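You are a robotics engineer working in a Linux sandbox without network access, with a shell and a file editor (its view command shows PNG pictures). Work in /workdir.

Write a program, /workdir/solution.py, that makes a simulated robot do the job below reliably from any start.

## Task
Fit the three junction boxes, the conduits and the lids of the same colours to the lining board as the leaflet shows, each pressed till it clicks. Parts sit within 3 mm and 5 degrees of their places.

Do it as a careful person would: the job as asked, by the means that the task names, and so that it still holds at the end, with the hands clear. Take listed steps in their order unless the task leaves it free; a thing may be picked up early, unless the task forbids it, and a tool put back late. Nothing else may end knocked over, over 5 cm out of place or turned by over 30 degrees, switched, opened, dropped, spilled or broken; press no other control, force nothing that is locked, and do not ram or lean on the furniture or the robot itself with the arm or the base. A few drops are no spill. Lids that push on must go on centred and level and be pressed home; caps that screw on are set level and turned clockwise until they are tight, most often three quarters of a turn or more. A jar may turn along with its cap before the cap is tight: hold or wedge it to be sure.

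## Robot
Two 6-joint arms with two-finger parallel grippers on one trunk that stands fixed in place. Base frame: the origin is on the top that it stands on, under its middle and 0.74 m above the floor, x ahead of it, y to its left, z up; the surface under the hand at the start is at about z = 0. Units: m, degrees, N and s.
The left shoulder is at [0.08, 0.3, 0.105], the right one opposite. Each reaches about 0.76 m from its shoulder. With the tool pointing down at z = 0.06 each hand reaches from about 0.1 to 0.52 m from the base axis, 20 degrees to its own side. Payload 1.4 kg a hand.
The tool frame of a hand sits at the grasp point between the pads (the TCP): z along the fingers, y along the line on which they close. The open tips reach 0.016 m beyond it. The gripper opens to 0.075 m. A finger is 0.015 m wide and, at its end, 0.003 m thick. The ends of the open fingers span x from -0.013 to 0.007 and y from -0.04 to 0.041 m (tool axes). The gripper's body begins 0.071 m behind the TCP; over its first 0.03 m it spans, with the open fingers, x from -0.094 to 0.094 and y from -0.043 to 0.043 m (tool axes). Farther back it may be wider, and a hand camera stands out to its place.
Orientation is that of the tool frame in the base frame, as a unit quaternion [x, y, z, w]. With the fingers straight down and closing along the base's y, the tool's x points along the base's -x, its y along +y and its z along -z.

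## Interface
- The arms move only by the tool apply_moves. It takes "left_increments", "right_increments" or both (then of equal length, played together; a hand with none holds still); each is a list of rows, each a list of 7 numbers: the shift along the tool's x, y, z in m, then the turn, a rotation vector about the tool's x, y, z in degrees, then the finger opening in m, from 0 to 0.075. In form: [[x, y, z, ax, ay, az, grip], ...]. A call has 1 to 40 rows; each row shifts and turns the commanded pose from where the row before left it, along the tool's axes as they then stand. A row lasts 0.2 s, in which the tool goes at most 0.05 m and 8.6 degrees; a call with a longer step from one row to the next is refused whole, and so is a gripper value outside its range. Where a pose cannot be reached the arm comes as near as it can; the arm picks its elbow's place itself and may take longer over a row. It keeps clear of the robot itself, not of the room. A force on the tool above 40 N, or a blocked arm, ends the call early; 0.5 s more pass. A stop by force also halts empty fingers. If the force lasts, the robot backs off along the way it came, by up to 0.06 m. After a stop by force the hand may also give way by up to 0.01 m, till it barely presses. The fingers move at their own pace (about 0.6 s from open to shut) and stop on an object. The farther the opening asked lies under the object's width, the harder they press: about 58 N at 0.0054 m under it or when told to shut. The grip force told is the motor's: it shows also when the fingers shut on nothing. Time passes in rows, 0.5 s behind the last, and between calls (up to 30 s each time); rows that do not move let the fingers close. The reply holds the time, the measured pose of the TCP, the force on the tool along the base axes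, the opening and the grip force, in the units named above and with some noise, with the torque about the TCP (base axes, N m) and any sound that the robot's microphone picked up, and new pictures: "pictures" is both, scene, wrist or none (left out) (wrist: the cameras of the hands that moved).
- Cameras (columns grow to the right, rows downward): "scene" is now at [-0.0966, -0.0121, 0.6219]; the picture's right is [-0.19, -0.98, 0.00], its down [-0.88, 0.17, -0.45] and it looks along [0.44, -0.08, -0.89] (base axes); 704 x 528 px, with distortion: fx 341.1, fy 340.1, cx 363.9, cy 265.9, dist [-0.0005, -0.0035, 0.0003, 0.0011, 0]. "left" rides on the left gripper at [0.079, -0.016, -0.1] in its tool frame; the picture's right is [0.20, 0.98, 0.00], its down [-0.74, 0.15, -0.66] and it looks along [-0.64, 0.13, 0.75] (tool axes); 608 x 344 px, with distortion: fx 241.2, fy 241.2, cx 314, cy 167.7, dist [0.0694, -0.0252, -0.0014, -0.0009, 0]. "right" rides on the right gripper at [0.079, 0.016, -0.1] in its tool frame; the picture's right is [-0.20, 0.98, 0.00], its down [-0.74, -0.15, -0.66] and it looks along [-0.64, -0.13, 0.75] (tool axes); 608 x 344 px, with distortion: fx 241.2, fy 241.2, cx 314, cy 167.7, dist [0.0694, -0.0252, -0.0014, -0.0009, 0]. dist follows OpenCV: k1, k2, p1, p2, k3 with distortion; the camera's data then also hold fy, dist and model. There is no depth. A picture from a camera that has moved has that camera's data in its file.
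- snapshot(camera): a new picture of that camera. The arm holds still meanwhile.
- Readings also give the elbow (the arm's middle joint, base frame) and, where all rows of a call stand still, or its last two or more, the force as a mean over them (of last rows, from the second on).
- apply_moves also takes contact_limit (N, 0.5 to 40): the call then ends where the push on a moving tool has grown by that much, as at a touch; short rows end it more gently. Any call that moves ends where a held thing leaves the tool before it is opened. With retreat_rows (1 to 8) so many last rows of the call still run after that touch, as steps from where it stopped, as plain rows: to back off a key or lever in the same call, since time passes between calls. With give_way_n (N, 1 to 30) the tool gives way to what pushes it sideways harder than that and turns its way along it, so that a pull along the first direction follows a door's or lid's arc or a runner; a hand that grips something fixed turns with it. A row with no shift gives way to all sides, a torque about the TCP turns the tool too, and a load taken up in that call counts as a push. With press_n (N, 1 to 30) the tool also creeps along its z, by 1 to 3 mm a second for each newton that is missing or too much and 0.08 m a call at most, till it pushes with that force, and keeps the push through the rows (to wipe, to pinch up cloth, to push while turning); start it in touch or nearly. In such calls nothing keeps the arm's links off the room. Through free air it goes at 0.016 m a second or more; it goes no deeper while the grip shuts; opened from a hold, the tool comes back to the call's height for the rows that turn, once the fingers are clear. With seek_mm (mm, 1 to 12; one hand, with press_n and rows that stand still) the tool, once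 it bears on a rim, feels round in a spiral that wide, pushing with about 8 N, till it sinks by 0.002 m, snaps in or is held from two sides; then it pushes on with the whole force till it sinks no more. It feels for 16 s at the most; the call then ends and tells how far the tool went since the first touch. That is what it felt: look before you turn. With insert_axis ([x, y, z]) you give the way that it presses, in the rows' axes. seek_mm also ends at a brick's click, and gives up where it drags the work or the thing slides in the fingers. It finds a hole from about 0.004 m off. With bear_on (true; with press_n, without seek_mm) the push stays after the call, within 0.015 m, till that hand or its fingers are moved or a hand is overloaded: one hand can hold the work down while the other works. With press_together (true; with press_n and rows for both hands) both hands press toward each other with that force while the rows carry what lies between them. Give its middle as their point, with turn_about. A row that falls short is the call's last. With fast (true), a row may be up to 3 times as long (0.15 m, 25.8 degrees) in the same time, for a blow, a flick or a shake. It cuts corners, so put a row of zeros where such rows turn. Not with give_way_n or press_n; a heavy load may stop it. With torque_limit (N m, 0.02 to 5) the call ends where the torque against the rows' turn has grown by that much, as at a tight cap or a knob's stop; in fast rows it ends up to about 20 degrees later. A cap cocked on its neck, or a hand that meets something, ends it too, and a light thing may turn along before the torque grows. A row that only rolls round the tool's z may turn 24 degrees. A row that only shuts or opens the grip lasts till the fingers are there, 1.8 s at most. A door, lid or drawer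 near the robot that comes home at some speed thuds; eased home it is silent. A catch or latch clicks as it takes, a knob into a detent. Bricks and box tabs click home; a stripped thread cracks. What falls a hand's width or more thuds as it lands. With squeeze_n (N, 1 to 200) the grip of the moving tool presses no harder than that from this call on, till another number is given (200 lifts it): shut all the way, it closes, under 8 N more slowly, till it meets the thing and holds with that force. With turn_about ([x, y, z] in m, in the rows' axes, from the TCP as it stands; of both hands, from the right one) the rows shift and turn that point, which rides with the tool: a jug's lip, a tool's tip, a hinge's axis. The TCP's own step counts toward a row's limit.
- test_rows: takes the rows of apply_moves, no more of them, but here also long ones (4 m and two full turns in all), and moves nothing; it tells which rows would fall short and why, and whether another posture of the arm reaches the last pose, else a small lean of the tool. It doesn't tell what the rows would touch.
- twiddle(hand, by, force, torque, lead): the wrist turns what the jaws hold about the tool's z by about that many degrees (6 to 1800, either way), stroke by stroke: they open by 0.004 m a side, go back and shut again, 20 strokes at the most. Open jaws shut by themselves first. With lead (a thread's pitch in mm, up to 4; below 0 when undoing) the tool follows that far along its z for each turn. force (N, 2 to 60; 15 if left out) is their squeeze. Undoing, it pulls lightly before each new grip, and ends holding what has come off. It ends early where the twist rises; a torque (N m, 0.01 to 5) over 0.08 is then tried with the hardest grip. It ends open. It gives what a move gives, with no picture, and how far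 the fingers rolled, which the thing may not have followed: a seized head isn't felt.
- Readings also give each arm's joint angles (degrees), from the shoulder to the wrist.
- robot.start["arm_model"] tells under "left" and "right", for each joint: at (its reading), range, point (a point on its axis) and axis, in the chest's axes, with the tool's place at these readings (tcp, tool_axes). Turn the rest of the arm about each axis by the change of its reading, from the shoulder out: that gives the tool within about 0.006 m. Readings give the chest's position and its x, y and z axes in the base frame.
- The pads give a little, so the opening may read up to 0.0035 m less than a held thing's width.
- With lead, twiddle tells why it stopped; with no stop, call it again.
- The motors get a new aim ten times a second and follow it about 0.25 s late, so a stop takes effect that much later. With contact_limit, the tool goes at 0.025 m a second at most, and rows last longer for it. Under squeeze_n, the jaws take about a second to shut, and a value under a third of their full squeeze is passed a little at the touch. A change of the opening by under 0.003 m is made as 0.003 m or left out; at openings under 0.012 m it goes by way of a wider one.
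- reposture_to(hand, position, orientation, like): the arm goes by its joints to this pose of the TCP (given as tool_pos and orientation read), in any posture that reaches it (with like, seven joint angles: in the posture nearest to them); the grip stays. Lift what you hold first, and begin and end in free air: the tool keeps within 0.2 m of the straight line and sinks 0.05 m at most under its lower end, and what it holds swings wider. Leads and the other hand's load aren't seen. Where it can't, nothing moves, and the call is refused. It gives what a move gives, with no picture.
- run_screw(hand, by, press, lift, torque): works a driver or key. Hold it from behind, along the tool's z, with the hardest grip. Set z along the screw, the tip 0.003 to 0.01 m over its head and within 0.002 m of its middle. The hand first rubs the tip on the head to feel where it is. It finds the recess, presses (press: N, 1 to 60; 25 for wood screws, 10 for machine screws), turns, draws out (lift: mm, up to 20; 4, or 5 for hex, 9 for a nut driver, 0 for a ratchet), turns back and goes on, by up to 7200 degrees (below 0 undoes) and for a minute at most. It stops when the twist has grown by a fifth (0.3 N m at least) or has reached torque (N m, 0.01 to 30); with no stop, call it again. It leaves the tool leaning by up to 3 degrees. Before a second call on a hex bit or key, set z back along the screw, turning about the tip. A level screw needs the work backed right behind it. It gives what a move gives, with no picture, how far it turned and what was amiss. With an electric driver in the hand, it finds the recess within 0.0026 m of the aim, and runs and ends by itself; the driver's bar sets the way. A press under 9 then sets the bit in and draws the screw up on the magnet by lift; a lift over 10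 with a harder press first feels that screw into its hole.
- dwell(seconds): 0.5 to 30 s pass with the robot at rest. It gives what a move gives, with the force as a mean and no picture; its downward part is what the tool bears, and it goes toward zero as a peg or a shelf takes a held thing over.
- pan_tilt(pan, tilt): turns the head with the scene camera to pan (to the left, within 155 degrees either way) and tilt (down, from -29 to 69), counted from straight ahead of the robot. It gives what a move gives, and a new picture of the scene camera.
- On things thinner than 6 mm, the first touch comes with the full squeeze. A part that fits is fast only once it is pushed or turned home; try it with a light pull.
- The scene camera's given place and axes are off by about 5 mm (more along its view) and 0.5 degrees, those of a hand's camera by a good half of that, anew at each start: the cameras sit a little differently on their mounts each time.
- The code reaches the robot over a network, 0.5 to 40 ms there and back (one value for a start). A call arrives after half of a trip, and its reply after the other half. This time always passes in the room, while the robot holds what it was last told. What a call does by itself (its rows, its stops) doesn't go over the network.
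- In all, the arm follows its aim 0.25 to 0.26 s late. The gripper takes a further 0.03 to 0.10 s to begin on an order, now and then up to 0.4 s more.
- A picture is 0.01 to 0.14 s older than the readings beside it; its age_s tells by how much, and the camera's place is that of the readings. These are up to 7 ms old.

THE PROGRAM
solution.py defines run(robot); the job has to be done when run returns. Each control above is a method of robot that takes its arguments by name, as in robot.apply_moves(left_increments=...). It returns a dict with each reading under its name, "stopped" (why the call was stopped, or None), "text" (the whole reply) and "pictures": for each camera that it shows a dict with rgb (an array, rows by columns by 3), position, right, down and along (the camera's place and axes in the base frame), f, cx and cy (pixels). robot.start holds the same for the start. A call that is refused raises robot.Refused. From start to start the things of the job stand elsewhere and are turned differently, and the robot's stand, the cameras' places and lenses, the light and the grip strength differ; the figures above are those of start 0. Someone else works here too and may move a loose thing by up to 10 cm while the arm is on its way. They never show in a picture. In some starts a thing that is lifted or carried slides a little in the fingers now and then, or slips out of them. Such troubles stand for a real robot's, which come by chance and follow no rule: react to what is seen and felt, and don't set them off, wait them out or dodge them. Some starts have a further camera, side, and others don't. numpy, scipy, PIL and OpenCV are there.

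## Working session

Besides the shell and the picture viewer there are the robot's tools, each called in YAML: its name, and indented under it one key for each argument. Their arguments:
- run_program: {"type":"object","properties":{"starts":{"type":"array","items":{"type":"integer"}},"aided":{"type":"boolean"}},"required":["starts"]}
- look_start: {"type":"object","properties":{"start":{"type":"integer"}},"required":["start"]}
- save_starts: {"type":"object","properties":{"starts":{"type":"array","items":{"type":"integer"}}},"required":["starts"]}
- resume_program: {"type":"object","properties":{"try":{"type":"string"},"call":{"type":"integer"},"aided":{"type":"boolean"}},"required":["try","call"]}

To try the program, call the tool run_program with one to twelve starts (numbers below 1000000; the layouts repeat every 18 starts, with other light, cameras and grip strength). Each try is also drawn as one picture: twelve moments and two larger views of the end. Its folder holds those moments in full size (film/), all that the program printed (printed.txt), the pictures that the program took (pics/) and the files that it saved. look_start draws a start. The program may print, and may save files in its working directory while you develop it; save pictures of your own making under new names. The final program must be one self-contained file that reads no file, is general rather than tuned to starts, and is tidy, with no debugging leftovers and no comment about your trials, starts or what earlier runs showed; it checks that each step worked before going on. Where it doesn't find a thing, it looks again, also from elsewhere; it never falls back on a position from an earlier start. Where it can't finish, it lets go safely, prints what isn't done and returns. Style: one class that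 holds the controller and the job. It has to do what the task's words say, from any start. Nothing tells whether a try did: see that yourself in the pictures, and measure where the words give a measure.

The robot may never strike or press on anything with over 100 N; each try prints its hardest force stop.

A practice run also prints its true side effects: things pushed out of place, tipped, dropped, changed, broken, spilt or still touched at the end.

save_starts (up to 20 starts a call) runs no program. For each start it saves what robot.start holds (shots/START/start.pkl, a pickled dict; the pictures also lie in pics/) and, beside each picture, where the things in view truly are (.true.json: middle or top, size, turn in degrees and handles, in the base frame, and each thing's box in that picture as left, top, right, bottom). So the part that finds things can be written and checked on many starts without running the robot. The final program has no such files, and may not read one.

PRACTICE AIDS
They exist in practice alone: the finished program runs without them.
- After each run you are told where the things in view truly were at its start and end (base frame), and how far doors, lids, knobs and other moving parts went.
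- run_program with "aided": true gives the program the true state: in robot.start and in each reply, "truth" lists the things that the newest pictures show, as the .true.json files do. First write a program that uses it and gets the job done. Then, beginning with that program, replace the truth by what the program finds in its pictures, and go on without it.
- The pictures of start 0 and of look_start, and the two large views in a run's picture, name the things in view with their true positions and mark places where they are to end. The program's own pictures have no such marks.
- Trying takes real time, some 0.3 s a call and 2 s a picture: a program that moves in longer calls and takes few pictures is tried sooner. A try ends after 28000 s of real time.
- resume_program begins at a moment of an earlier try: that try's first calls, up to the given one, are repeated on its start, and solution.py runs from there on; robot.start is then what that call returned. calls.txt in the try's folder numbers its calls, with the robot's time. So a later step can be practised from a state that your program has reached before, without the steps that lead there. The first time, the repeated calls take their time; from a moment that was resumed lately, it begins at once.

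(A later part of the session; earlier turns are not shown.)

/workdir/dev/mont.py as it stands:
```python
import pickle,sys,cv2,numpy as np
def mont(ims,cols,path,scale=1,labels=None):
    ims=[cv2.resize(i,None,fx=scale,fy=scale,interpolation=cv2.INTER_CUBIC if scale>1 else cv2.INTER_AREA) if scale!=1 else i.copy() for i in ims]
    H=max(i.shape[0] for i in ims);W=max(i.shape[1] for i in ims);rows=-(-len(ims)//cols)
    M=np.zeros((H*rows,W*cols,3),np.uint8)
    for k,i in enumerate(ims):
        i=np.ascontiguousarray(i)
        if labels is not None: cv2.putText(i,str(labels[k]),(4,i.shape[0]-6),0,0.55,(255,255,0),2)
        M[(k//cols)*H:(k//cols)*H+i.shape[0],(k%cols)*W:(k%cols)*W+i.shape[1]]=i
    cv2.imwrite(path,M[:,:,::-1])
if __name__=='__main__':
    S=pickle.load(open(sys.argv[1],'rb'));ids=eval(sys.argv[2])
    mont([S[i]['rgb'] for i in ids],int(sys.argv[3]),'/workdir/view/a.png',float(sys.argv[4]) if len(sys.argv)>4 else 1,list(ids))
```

run_program:
  starts: [27,28,29,30,31,32,33,34,35]
  aided: true

```text
start 27: the program ran to its end; ended at 21 s after 9 calls; force stops 0; side effects: none; picture: runs/011_start27/film.png
truly, at the start (base frame, m): junction box middle [0.325, -0.225, 0.027], turned 159.0 degrees; box lid middle [0.426, -0.39, 0.014], turned -41.0 degrees; junction box middle [0.531, -0.231, 0.027], turned -9.0 degrees; box lid middle [0.268, -0.33, 0.014], turned 59.0 degrees; junction box middle [0.175, -0.241, 0.027], turned -172.0 degrees; long conduit middle [0.301, 0.535, 0.01], turned -175.0 degrees; medium conduit middle [0.479, 0.289, 0.01], turned 178.0 degrees; short conduit middle [0.239, 0.331, 0.01], turned -104.0 degrees; leaflet middle [0.559, 0.047, 0.133], turned -91.0 degrees; insulating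 tape middle [0.71, 0.55, 0.01], turned -90.0 degrees
truly, at the end (base frame, m): junction box middle [0.325, -0.225, 0.027], turned 159.0 degrees; junction box middle [0.531, -0.231, 0.027], turned -9.0 degrees; box lid middle [0.268, -0.33, 0.014], turned 59.0 degrees; junction box middle [0.175, -0.241, 0.027], turned -172.0 degrees; long conduit middle [0.301, 0.535, 0.01], turned -175.0 degrees; medium conduit middle [0.479, 0.289, 0.01], turned 178.0 degrees; short conduit middle [0.239, 0.331, 0.01], turned -104.0 degrees

start 28: the program ran to its end; ended at 22 s after 9 calls; force stops 0; side effects: none; picture: runs/011_start28/film.png
truly, at the start (base frame, m): junction box middle [0.304, -0.144, 0.027], turned 35.0 degrees; box lid middle [0.301, -0.384, 0.014], turned 32.0 degrees; junction box middle [0.449, -0.364, 0.027], turned -102.0 degrees; box lid middle [0.181, -0.258, 0.014], turned -33.0 degrees; junction box middle [0.125, -0.094, 0.027], turned -7.0 degrees; box lid middle [0.451, -0.252, 0.014], turned 4.0 degrees; long conduit middle [0.367, 0.55, 0.01], turned 154.0 degrees; medium conduit middle [0.31, 0.444, 0.022], turned 0.0 degrees; short conduit middle [0.222, 0.335, 0.01], turned 62.0 degrees; leaflet middle [0.542, 0.19, 0.133], turned -84.0 degrees; insulating tape middle [0.66, 0.6, 0.01], turned -90.0 degrees
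truly, at the end (base frame, m): junction box middle [0.304, -0.144, 0.027], turned 35.0 degrees; box lid middle [0.181, -0.258, 0.014], turned -33.0 degrees; junction box middle [0.125, -0.094, 0.027], turned -7.0 degrees; box lid middle [0.451, -0.252, 0.014], turned 4.0 degrees; long conduit middle [0.367, 0.55, 0.01], turned 154.0 degrees; medium conduit middle [0.31, 0.444, 0.022], turned 0.0 degrees; short conduit middle [0.222, 0.335, 0.01], turned 62.0 degrees

start 29: the program ran to its end; ended at 21 s after 9 calls; force stops 0; side effects: none; picture: runs/011_start29/film.png
truly, at the start (base frame, m): junction box middle [0.321, -0.402, 0.027], turned 31.0 degrees; box lid middle [0.344, -0.593, 0.014], turned -6.0 degrees; junction box middle [0.554, -0.305, 0.027], turned -50.0 degrees; box lid middle [0.233, -0.566, 0.014], turned 120.0 degrees; junction box middle [0.561, -0.407, 0.027], turned -66.0 degrees; box lid middle [0.154, -0.368, 0.014], turned 159.0 degrees; long conduit middle [0.36, 0.306, 0.022], turned 0.0 degrees; medium conduit middle [0.377, 0.393, 0.01], turned 151.0 degrees; short conduit middle [0.258, 0.203, 0.01], turned 104.0 degrees; leaflet middle [0.566, 0.015, 0.133], turned -92.0 degrees; insulating tape middle [0.71, 0.4, 0.01], turned -90.0 degrees
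truly, at the end (base frame, m): junction box middle [0.554, -0.305, 0.027], turned -50.0 degrees; long conduit middle [0.36, 0.306, 0.022], turned 0.0 degrees; medium conduit middle [0.377, 0.393, 0.01], turned 151.0 degrees; short conduit middle [0.258, 0.203, 0.01], turned 104.0 degrees

start 30: the program ran to its end; ended at 22 s after 9 calls; force stops 0; side effects: none; picture: runs/011_start30/film.png
truly, at the start (base frame, m): junction box middle [0.065, -0.126, 0.027], turned -156.0 degrees; box lid middle [0.209, -0.259, 0.014], turned -17.0 degrees; junction box middle [0.416, -0.226, 0.027], turned 111.0 degrees; box lid middle [0.446, -0.342, 0.014], turned 1.0 degrees; junction box middle [0.323, -0.194, 0.027], turned 171.0 degrees; box lid middle [0.535, -0.216, 0.014], turned -135.0 degrees; long conduit middle [0.311, 0.58, 0.01], turned 11.0 degrees; medium conduit middle [0.357, 0.341, 0.01], turned 0.0 degrees; short conduit middle [0.36, 0.384, 0.022], turned -90.0 degrees; leaflet middle [0.566, 0.061, 0.133], turned -88.0 degrees
truly, at the end (base frame, m): junction box middle [0.065, -0.126, 0.027], turned -156.0 degrees; box lid middle [0.209, -0.259, 0.014], turned -17.0 degrees; junction box middle [0.416, -0.226, 0.027], turned 111.0 degrees; box lid middle [0.446, -0.342, 0.014], turned 1.0 degrees; junction box middle [0.323, -0.194, 0.027], turned 171.0 degrees; box lid middle [0.535, -0.216, 0.014], turned -135.0 degrees; long conduit middle [0.311, 0.58, 0.01], turned 11.0 degrees; medium conduit middle [0.357, 0.341, 0.01], turned 0.0 degrees; short conduit middle [0.36, 0.384, 0.022], turned -90.0 degrees

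start 31: the program ran to its end; ended at 21 s after 9 calls; force stops 0; side effects: none; picture: runs/011_start31/film.png
truly, at the start (base frame, m): junction box middle [0.084, -0.105, 0.027], turned -104.0 degrees; box lid middle [0.445, -0.261, 0.014], turned 119.0 degrees; junction box middle [0.526, -0.447, 0.027], turned -168.0 degrees; box lid middle [0.332, -0.317, 0.014], turned 149.0 degrees; junction box middle [0.229, -0.233, 0.027], turned -74.0 degrees; box lid middle [0.204, -0.37, 0.014], turned 36.0 degrees; long conduit middle [0.3, 0.51, 0.01], turned -4.0 degrees; medium conduit middle [0.36, 0.394, 0.022], turned 0.0 degrees; short conduit middle [0.473, 0.349, 0.01], turned -92.0 degrees; leaflet middle [0.603, 0.088, 0.133], turned -90.0 degrees; insulating tape middle [0.71, 0.55, 0.01], turned -90.0 degrees
truly, at the end (base frame, m): junction box middle [0.084, -0.105, 0.027], turned -104.0 degrees; box lid middle [0.445, -0.261, 0.014], turned 119.0 degrees; junction box middle [0.229, -0.233, 0.027], turned -74.0 degrees; long conduit middle [0.3, 0.51, 0.01], turned -4.0 degrees; medium conduit middle [0.36, 0.394, 0.022], turned 0.0 degrees; short conduit middle [0.473, 0.349, 0.01], turned -92.0 degrees

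start 32: the program ran to its end; ended at 22 s after 9 calls; force stops 0; side effects: none; picture: runs/011_start32/film.png
truly, at the start (base frame, m): junction box middle [0.345, -0.18, 0.027], turned -152.0 degrees; box lid middle [0.566, -0.281, 0.014], turned 176.0 degrees; junction box middle [0.519, -0.186, 0.027], turned 46.0 degrees; box lid middle [0.158, 0.039, 0.014], turned -60.0 degrees; junction box middle [0.386, -0.352, 0.027], turned -152.0 degrees; box lid middle [0.044, -0.138, 0.014], turned 2.0 degrees; long conduit middle [0.346, 0.589, 0.01], turned -140.0 degrees; medium conduit middle [0.36, 0.444, 0.022], turned 0.0 degrees; short conduit middle [0.27, 0.36, 0.016], turned 90.0 degrees; leaflet middle [0.553, 0.148, 0.133], turned -84.0 degrees
truly, at the end (base frame, m): junction box middle [0.345, -0.18, 0.027], turned -152.0 degrees; box lid middle [0.566, -0.281, 0.014], turned 176.0 degrees; junction box middle [0.519, -0.186, 0.027], turned 46.0 degrees; box lid middle [0.158, 0.039, 0.014], turned -60.0 degrees; junction box middle [0.386, -0.352, 0.027], turned -152.0 degrees; box lid middle [0.044, -0.138, 0.014], turned 2.0 degrees; long conduit middle [0.346, 0.589, 0.01], turned -140.0 degrees; medium conduit middle [0.36, 0.444, 0.022], turned 0.0 degrees; short conduit middle [0.27, 0.36, 0.016], turned 90.0 degrees

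start 33: the program ran to its end; ended at 21 s after 9 calls; force stops 0; side effects: none; picture: runs/011_start33/film.png
truly, at the start (base frame, m): junction box middle [0.145, -0.56, 0.027], turned -129.0 degrees; box lid middle [0.468, -0.681, 0.014], turned 160.0 degrees; junction box middle [0.401, -0.592, 0.027], turned 15.0 degrees; box lid middle [0.162, -0.658, 0.014], turned -168.0 degrees; junction box middle [0.372, -0.446, 0.027], turned 134.0 degrees; box lid middle [0.272, -0.54, 0.014], turned 67.0 degrees; long conduit middle [0.431, 0.26, 0.01], turned -30.0 degrees; medium conduit middle [0.36, 0.144, 0.022], turned 0.0 degrees; short conduit middle [0.292, 0.068, 0.01], turned 4.0 degrees; insulating tape middle [0.71, 0.3, 0.01], turned -90.0 degrees
truly, at the end (base frame, m): long conduit middle [0.431, 0.26, 0.01], turned -30.0 degrees; medium conduit middle [0.36, 0.144, 0.022], turned 0.0 degrees; short conduit middle [0.292, 0.068, 0.01], turned 4.0 degrees

start 34: the program ran to its end; ended at 22 s after 9 calls; force stops 0; side effects: none; picture: runs/011_start34/film.png
truly, at the start (base frame, m): junction box middle [0.478, -0.208, 0.027], turned 27.0 degrees; box lid middle [0.232, -0.336, 0.014], turned 0.0 degrees; junction box middle [0.599, -0.234, 0.027], turned -42.0 degrees; box lid middle [0.289, -0.23, 0.014], turned 150.0 degrees; junction box middle [0.163, -0.093, 0.027], turned -47.0 degrees; box lid middle [0.335, -0.337, 0.014], turned -12.0 degrees; long conduit middle [0.4, 0.542, 0.01], turned -51.0 degrees; medium conduit middle [0.283, 0.271, 0.012], turned -173.0 degrees; short conduit middle [0.46, 0.306, 0.01], turned 21.0 degrees; leaflet middle [0.627, 0.084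, 0.133], turned -92.0 degrees; insulating tape middle [0.71, 0.55, 0.01], turned -90.0 degrees
truly, at the end (base frame, m): junction box middle [0.478, -0.208, 0.027], turned 27.0 degrees; box lid middle [0.232, -0.336, 0.014], turned 0.0 degrees; junction box middle [0.599, -0.234, 0.027], turned -42.0 degrees; box lid middle [0.289, -0.23, 0.014], turned 150.0 degrees; junction box middle [0.163, -0.093, 0.027], turned -47.0 degrees; long conduit middle [0.4, 0.542, 0.01], turned -51.0 degrees; medium conduit middle [0.283, 0.271, 0.012], turned -173.0 degrees; short conduit middle [0.46, 0.306, 0.01], turned 21.0 degrees

start 35: the program ran to its end; ended at 22 s after 9 calls; force stops 0; side effects: none; picture: runs/011_start35/film.png
truly, at the start (base frame, m): junction box middle [0.491, -0.351, 0.027], turned 65.0 degrees; box lid middle [0.641, -0.359, 0.014], turned -42.0 degrees; junction box middle [0.131, -0.463, 0.027], turned -120.0 degrees; box lid middle [0.635, -0.481, 0.014], turned -114.0 degrees; junction box middle [0.205, -0.37, 0.027], turned -164.0 degrees; box lid middle [0.276, -0.602, 0.014], turned -70.0 degrees; long conduit middle [0.343, 0.364, 0.01], turned 179.0 degrees; medium conduit middle [0.331, 0.306, 0.022], turned 180.0 degrees; short conduit middle [0.266, 0.129, 0.01], turned -101.0 degrees; insulating tape middle [0.71, 0.4, 0.01], turned -90.0 degrees; leaflet middle [0.63, -0.021, 0.133], turned -84.0 degrees
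truly, at the end (base frame, m): junction box middle [0.205, -0.37, 0.027], turned -164.0 degrees; long conduit middle [0.343, 0.364, 0.01], turned 179.0 degrees; medium conduit middle [0.331, 0.306, 0.022], turned 180.0 degrees; short conduit middle [0.266, 0.129, 0.01], turned -101.0 degrees
```

```bash
cd /workdir; ls runs; cd dev; python3 - <<'E'
import pickle,glob
from mont import mont
ims=[];lab=[]
for s in range(18,36):
    S=pickle.load(open(glob.glob(f'../runs/01[01]_start{s}/shots.pkl')[0],'rb'))
    ims.append(S[0]['rgb'][20:380,:]);lab.append(s)
mont(ims[:9],3,'/workdir/view/a.png',0.9,lab[:9]);mont(ims[9:],3,'/workdir/view/b.png',0.9,lab[9:])
E
```

```text
002_start16
003_start16
004_start16
005_start16
006_start16
006_start3
007_start16
008_start16
009_start16
010_start18
010_start19
010_start20
010_start21
010_start22
010_start23
010_start24
010_start25
010_start26
011_start27
011_start28
011_start29
011_start30
011_start31
011_start32
011_start33
011_start34
011_start35
```

View /workdir/view/a.png

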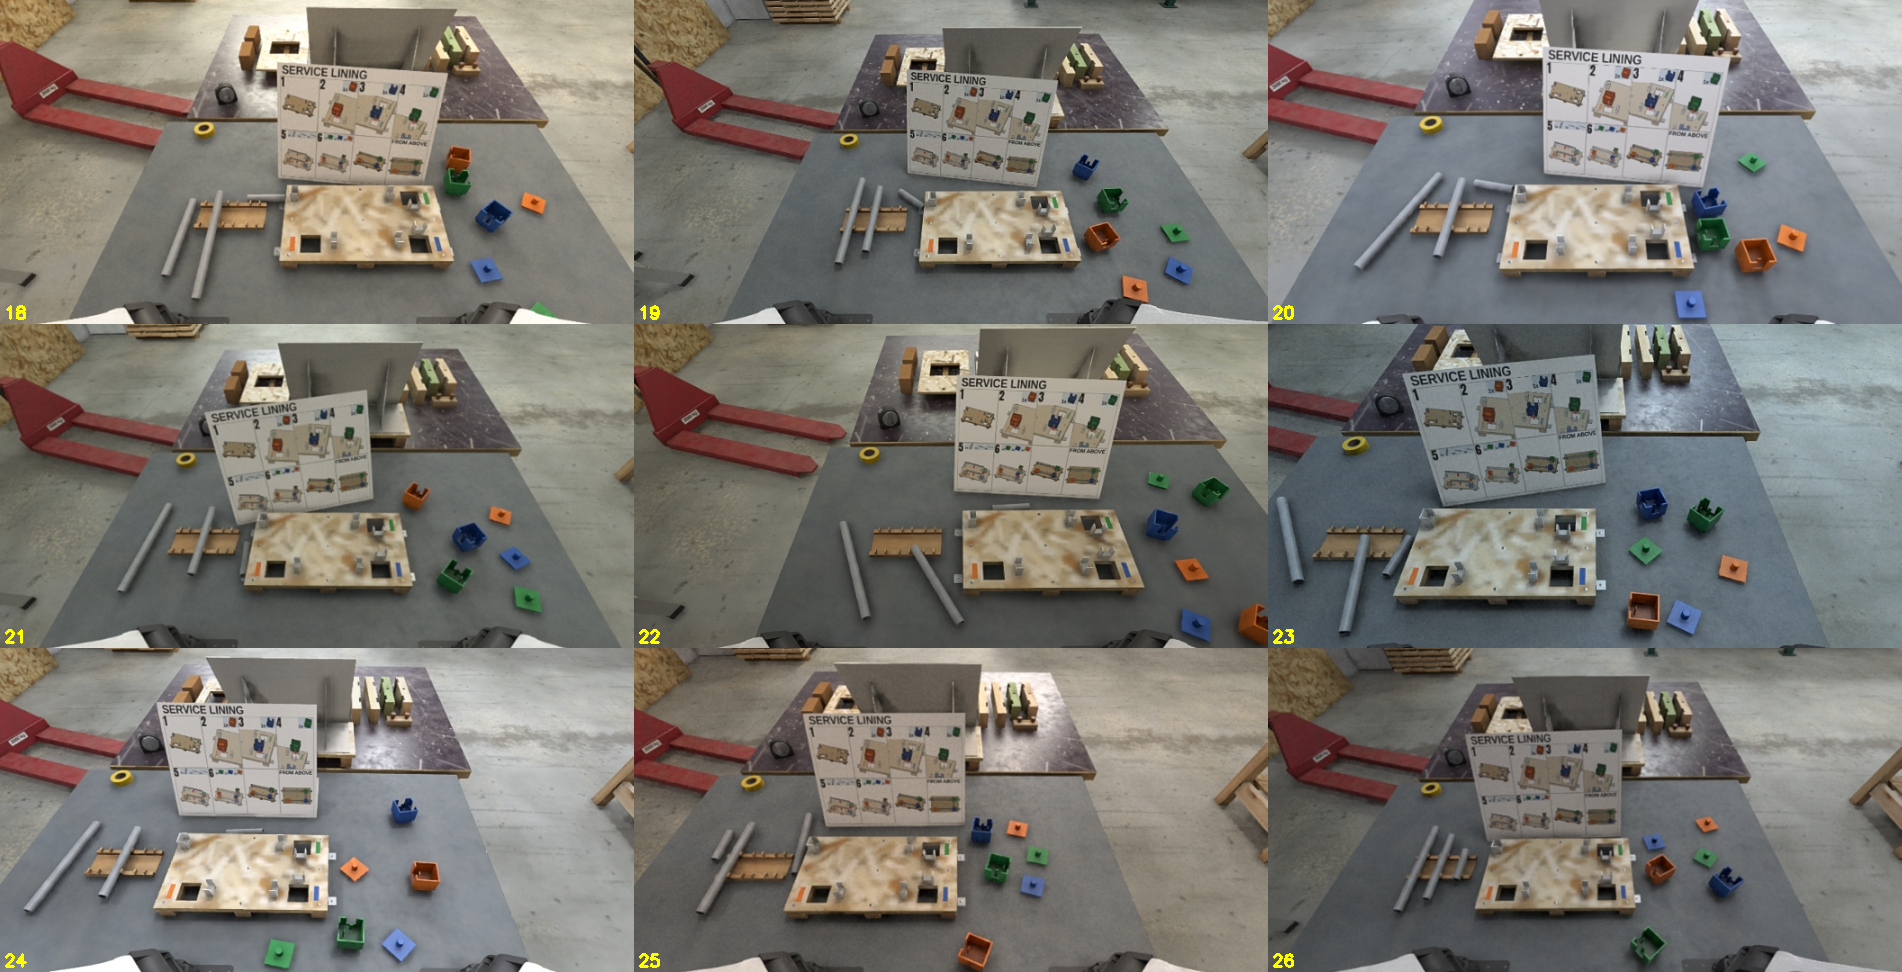

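View /workdir/view/b.png

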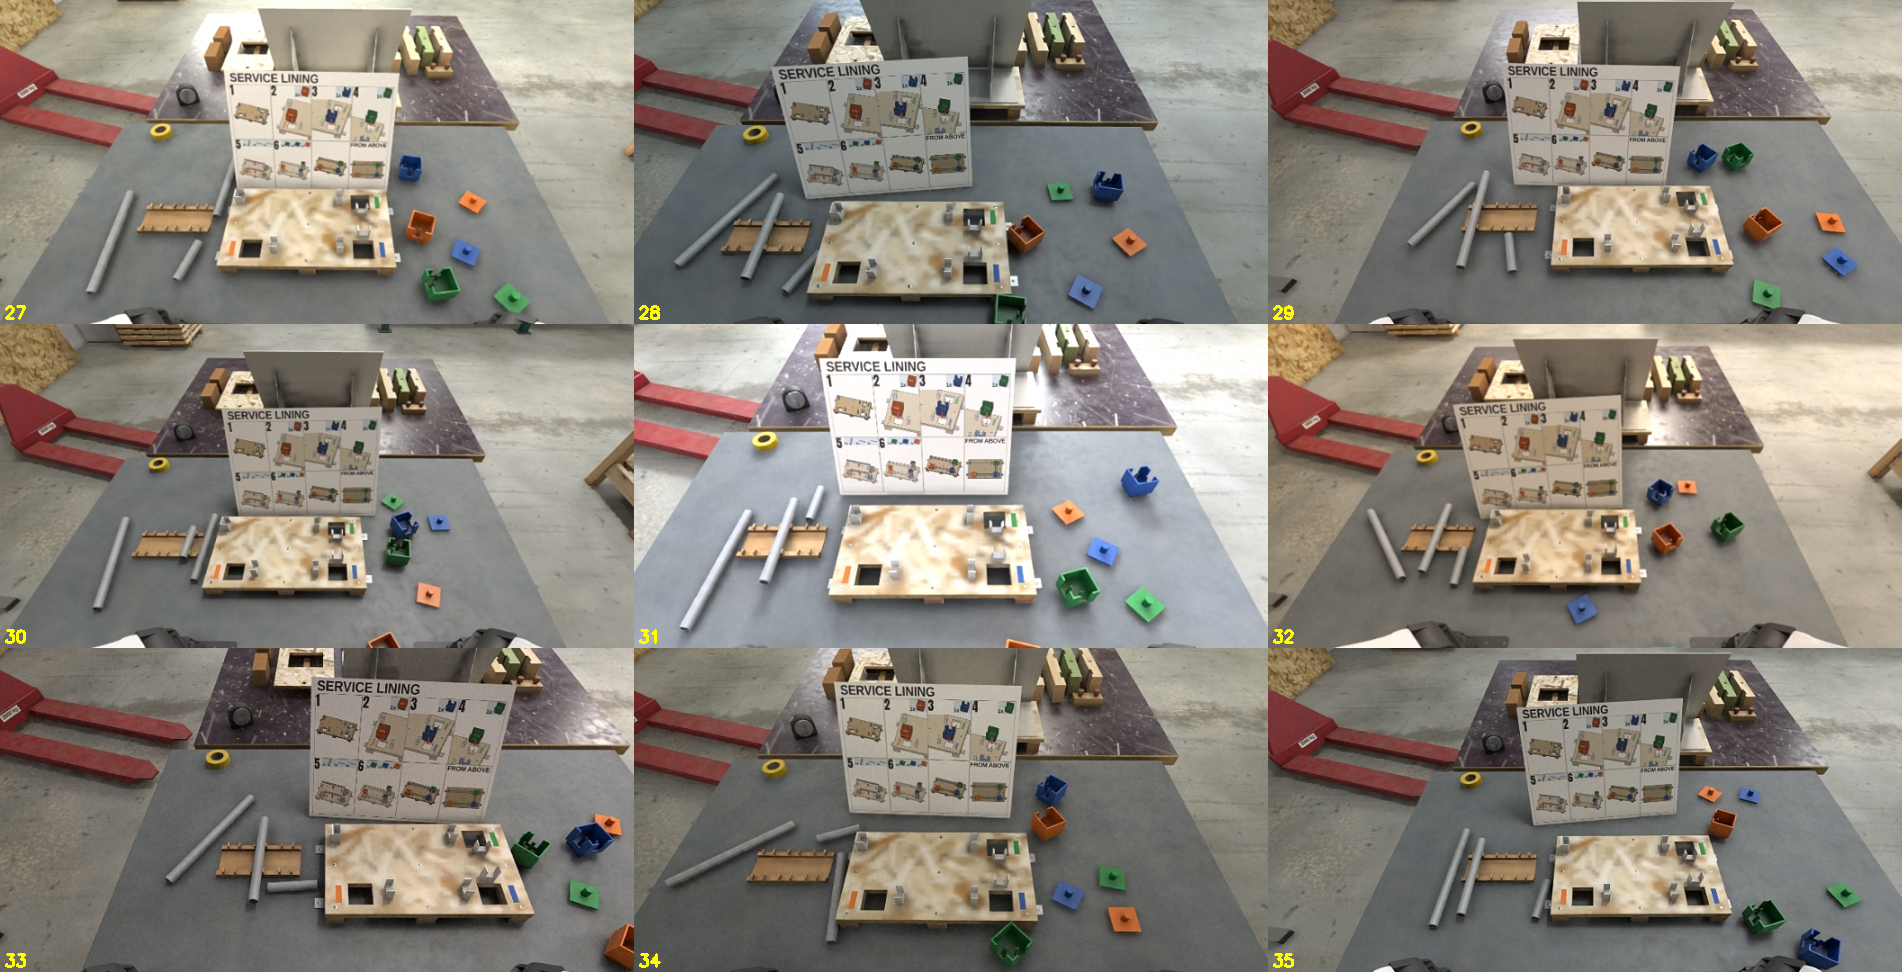

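```bash
cd /workdir/dev; python3 - <<'E'
import pickle,glob
from mont import mont
S=pickle.load(open('../runs/004_start16/shots.pkl','rb'))
for i,p in enumerate(S):
    if p['cam']=='left': print(i,p['tag'])
ids=[i for i,p in enumerate(S) if p['cam']=='left'][:9]
mont([S[i]['rgb'] for i in ids],3,'/workdir/view/a.png',1,ids)
E
```

```text
24 ('left', (0.35, 0.18, 0.04), 0.22, 180, 60)
25 ('left', (0.35, 0.18, 0.04), 0.22, 90, 80)
26 ('left', (0.35, 0.18, 0.04), 0.22, 120, 45)
27 ('left', (0.35, 0.18, 0.04), 0.22, 60, 55)
28 ('left', (0.29, 0.15, 0.04), 0.17, 110, 35)
29 ('left', (0.29, 0.15, 0.04), 0.17, 180, 85)
30 ('left', (0.29, 0.15, 0.04), 0.17, 180, 45)
31 ('left', (0.41, 0.22, 0.05), 0.17, -120, 40)
32 ('left', (0.41, 0.22, 0.05), 0.17, 180, 85)
33 ('left', (0.41, 0.22, 0.05), 0.17, 180, 50)
34 ('left', (0.35, 0.04, 0.04), 0.3, 150, 70)
35 ('left', (0.35, 0.04, 0.04), 0.3, 90, 85)
36 ('left', (0.56, 0.14, 0.06), 0.2, 170, 35)
37 ('left', (0.6, 0.14, 0.17), 0.2, 170, 25)
38 ('left', (0.56, 0.22, 0.06), 0.2, 170, 35)
39 ('left', (0.6, 0.22, 0.17), 0.2, 170, 25)
```

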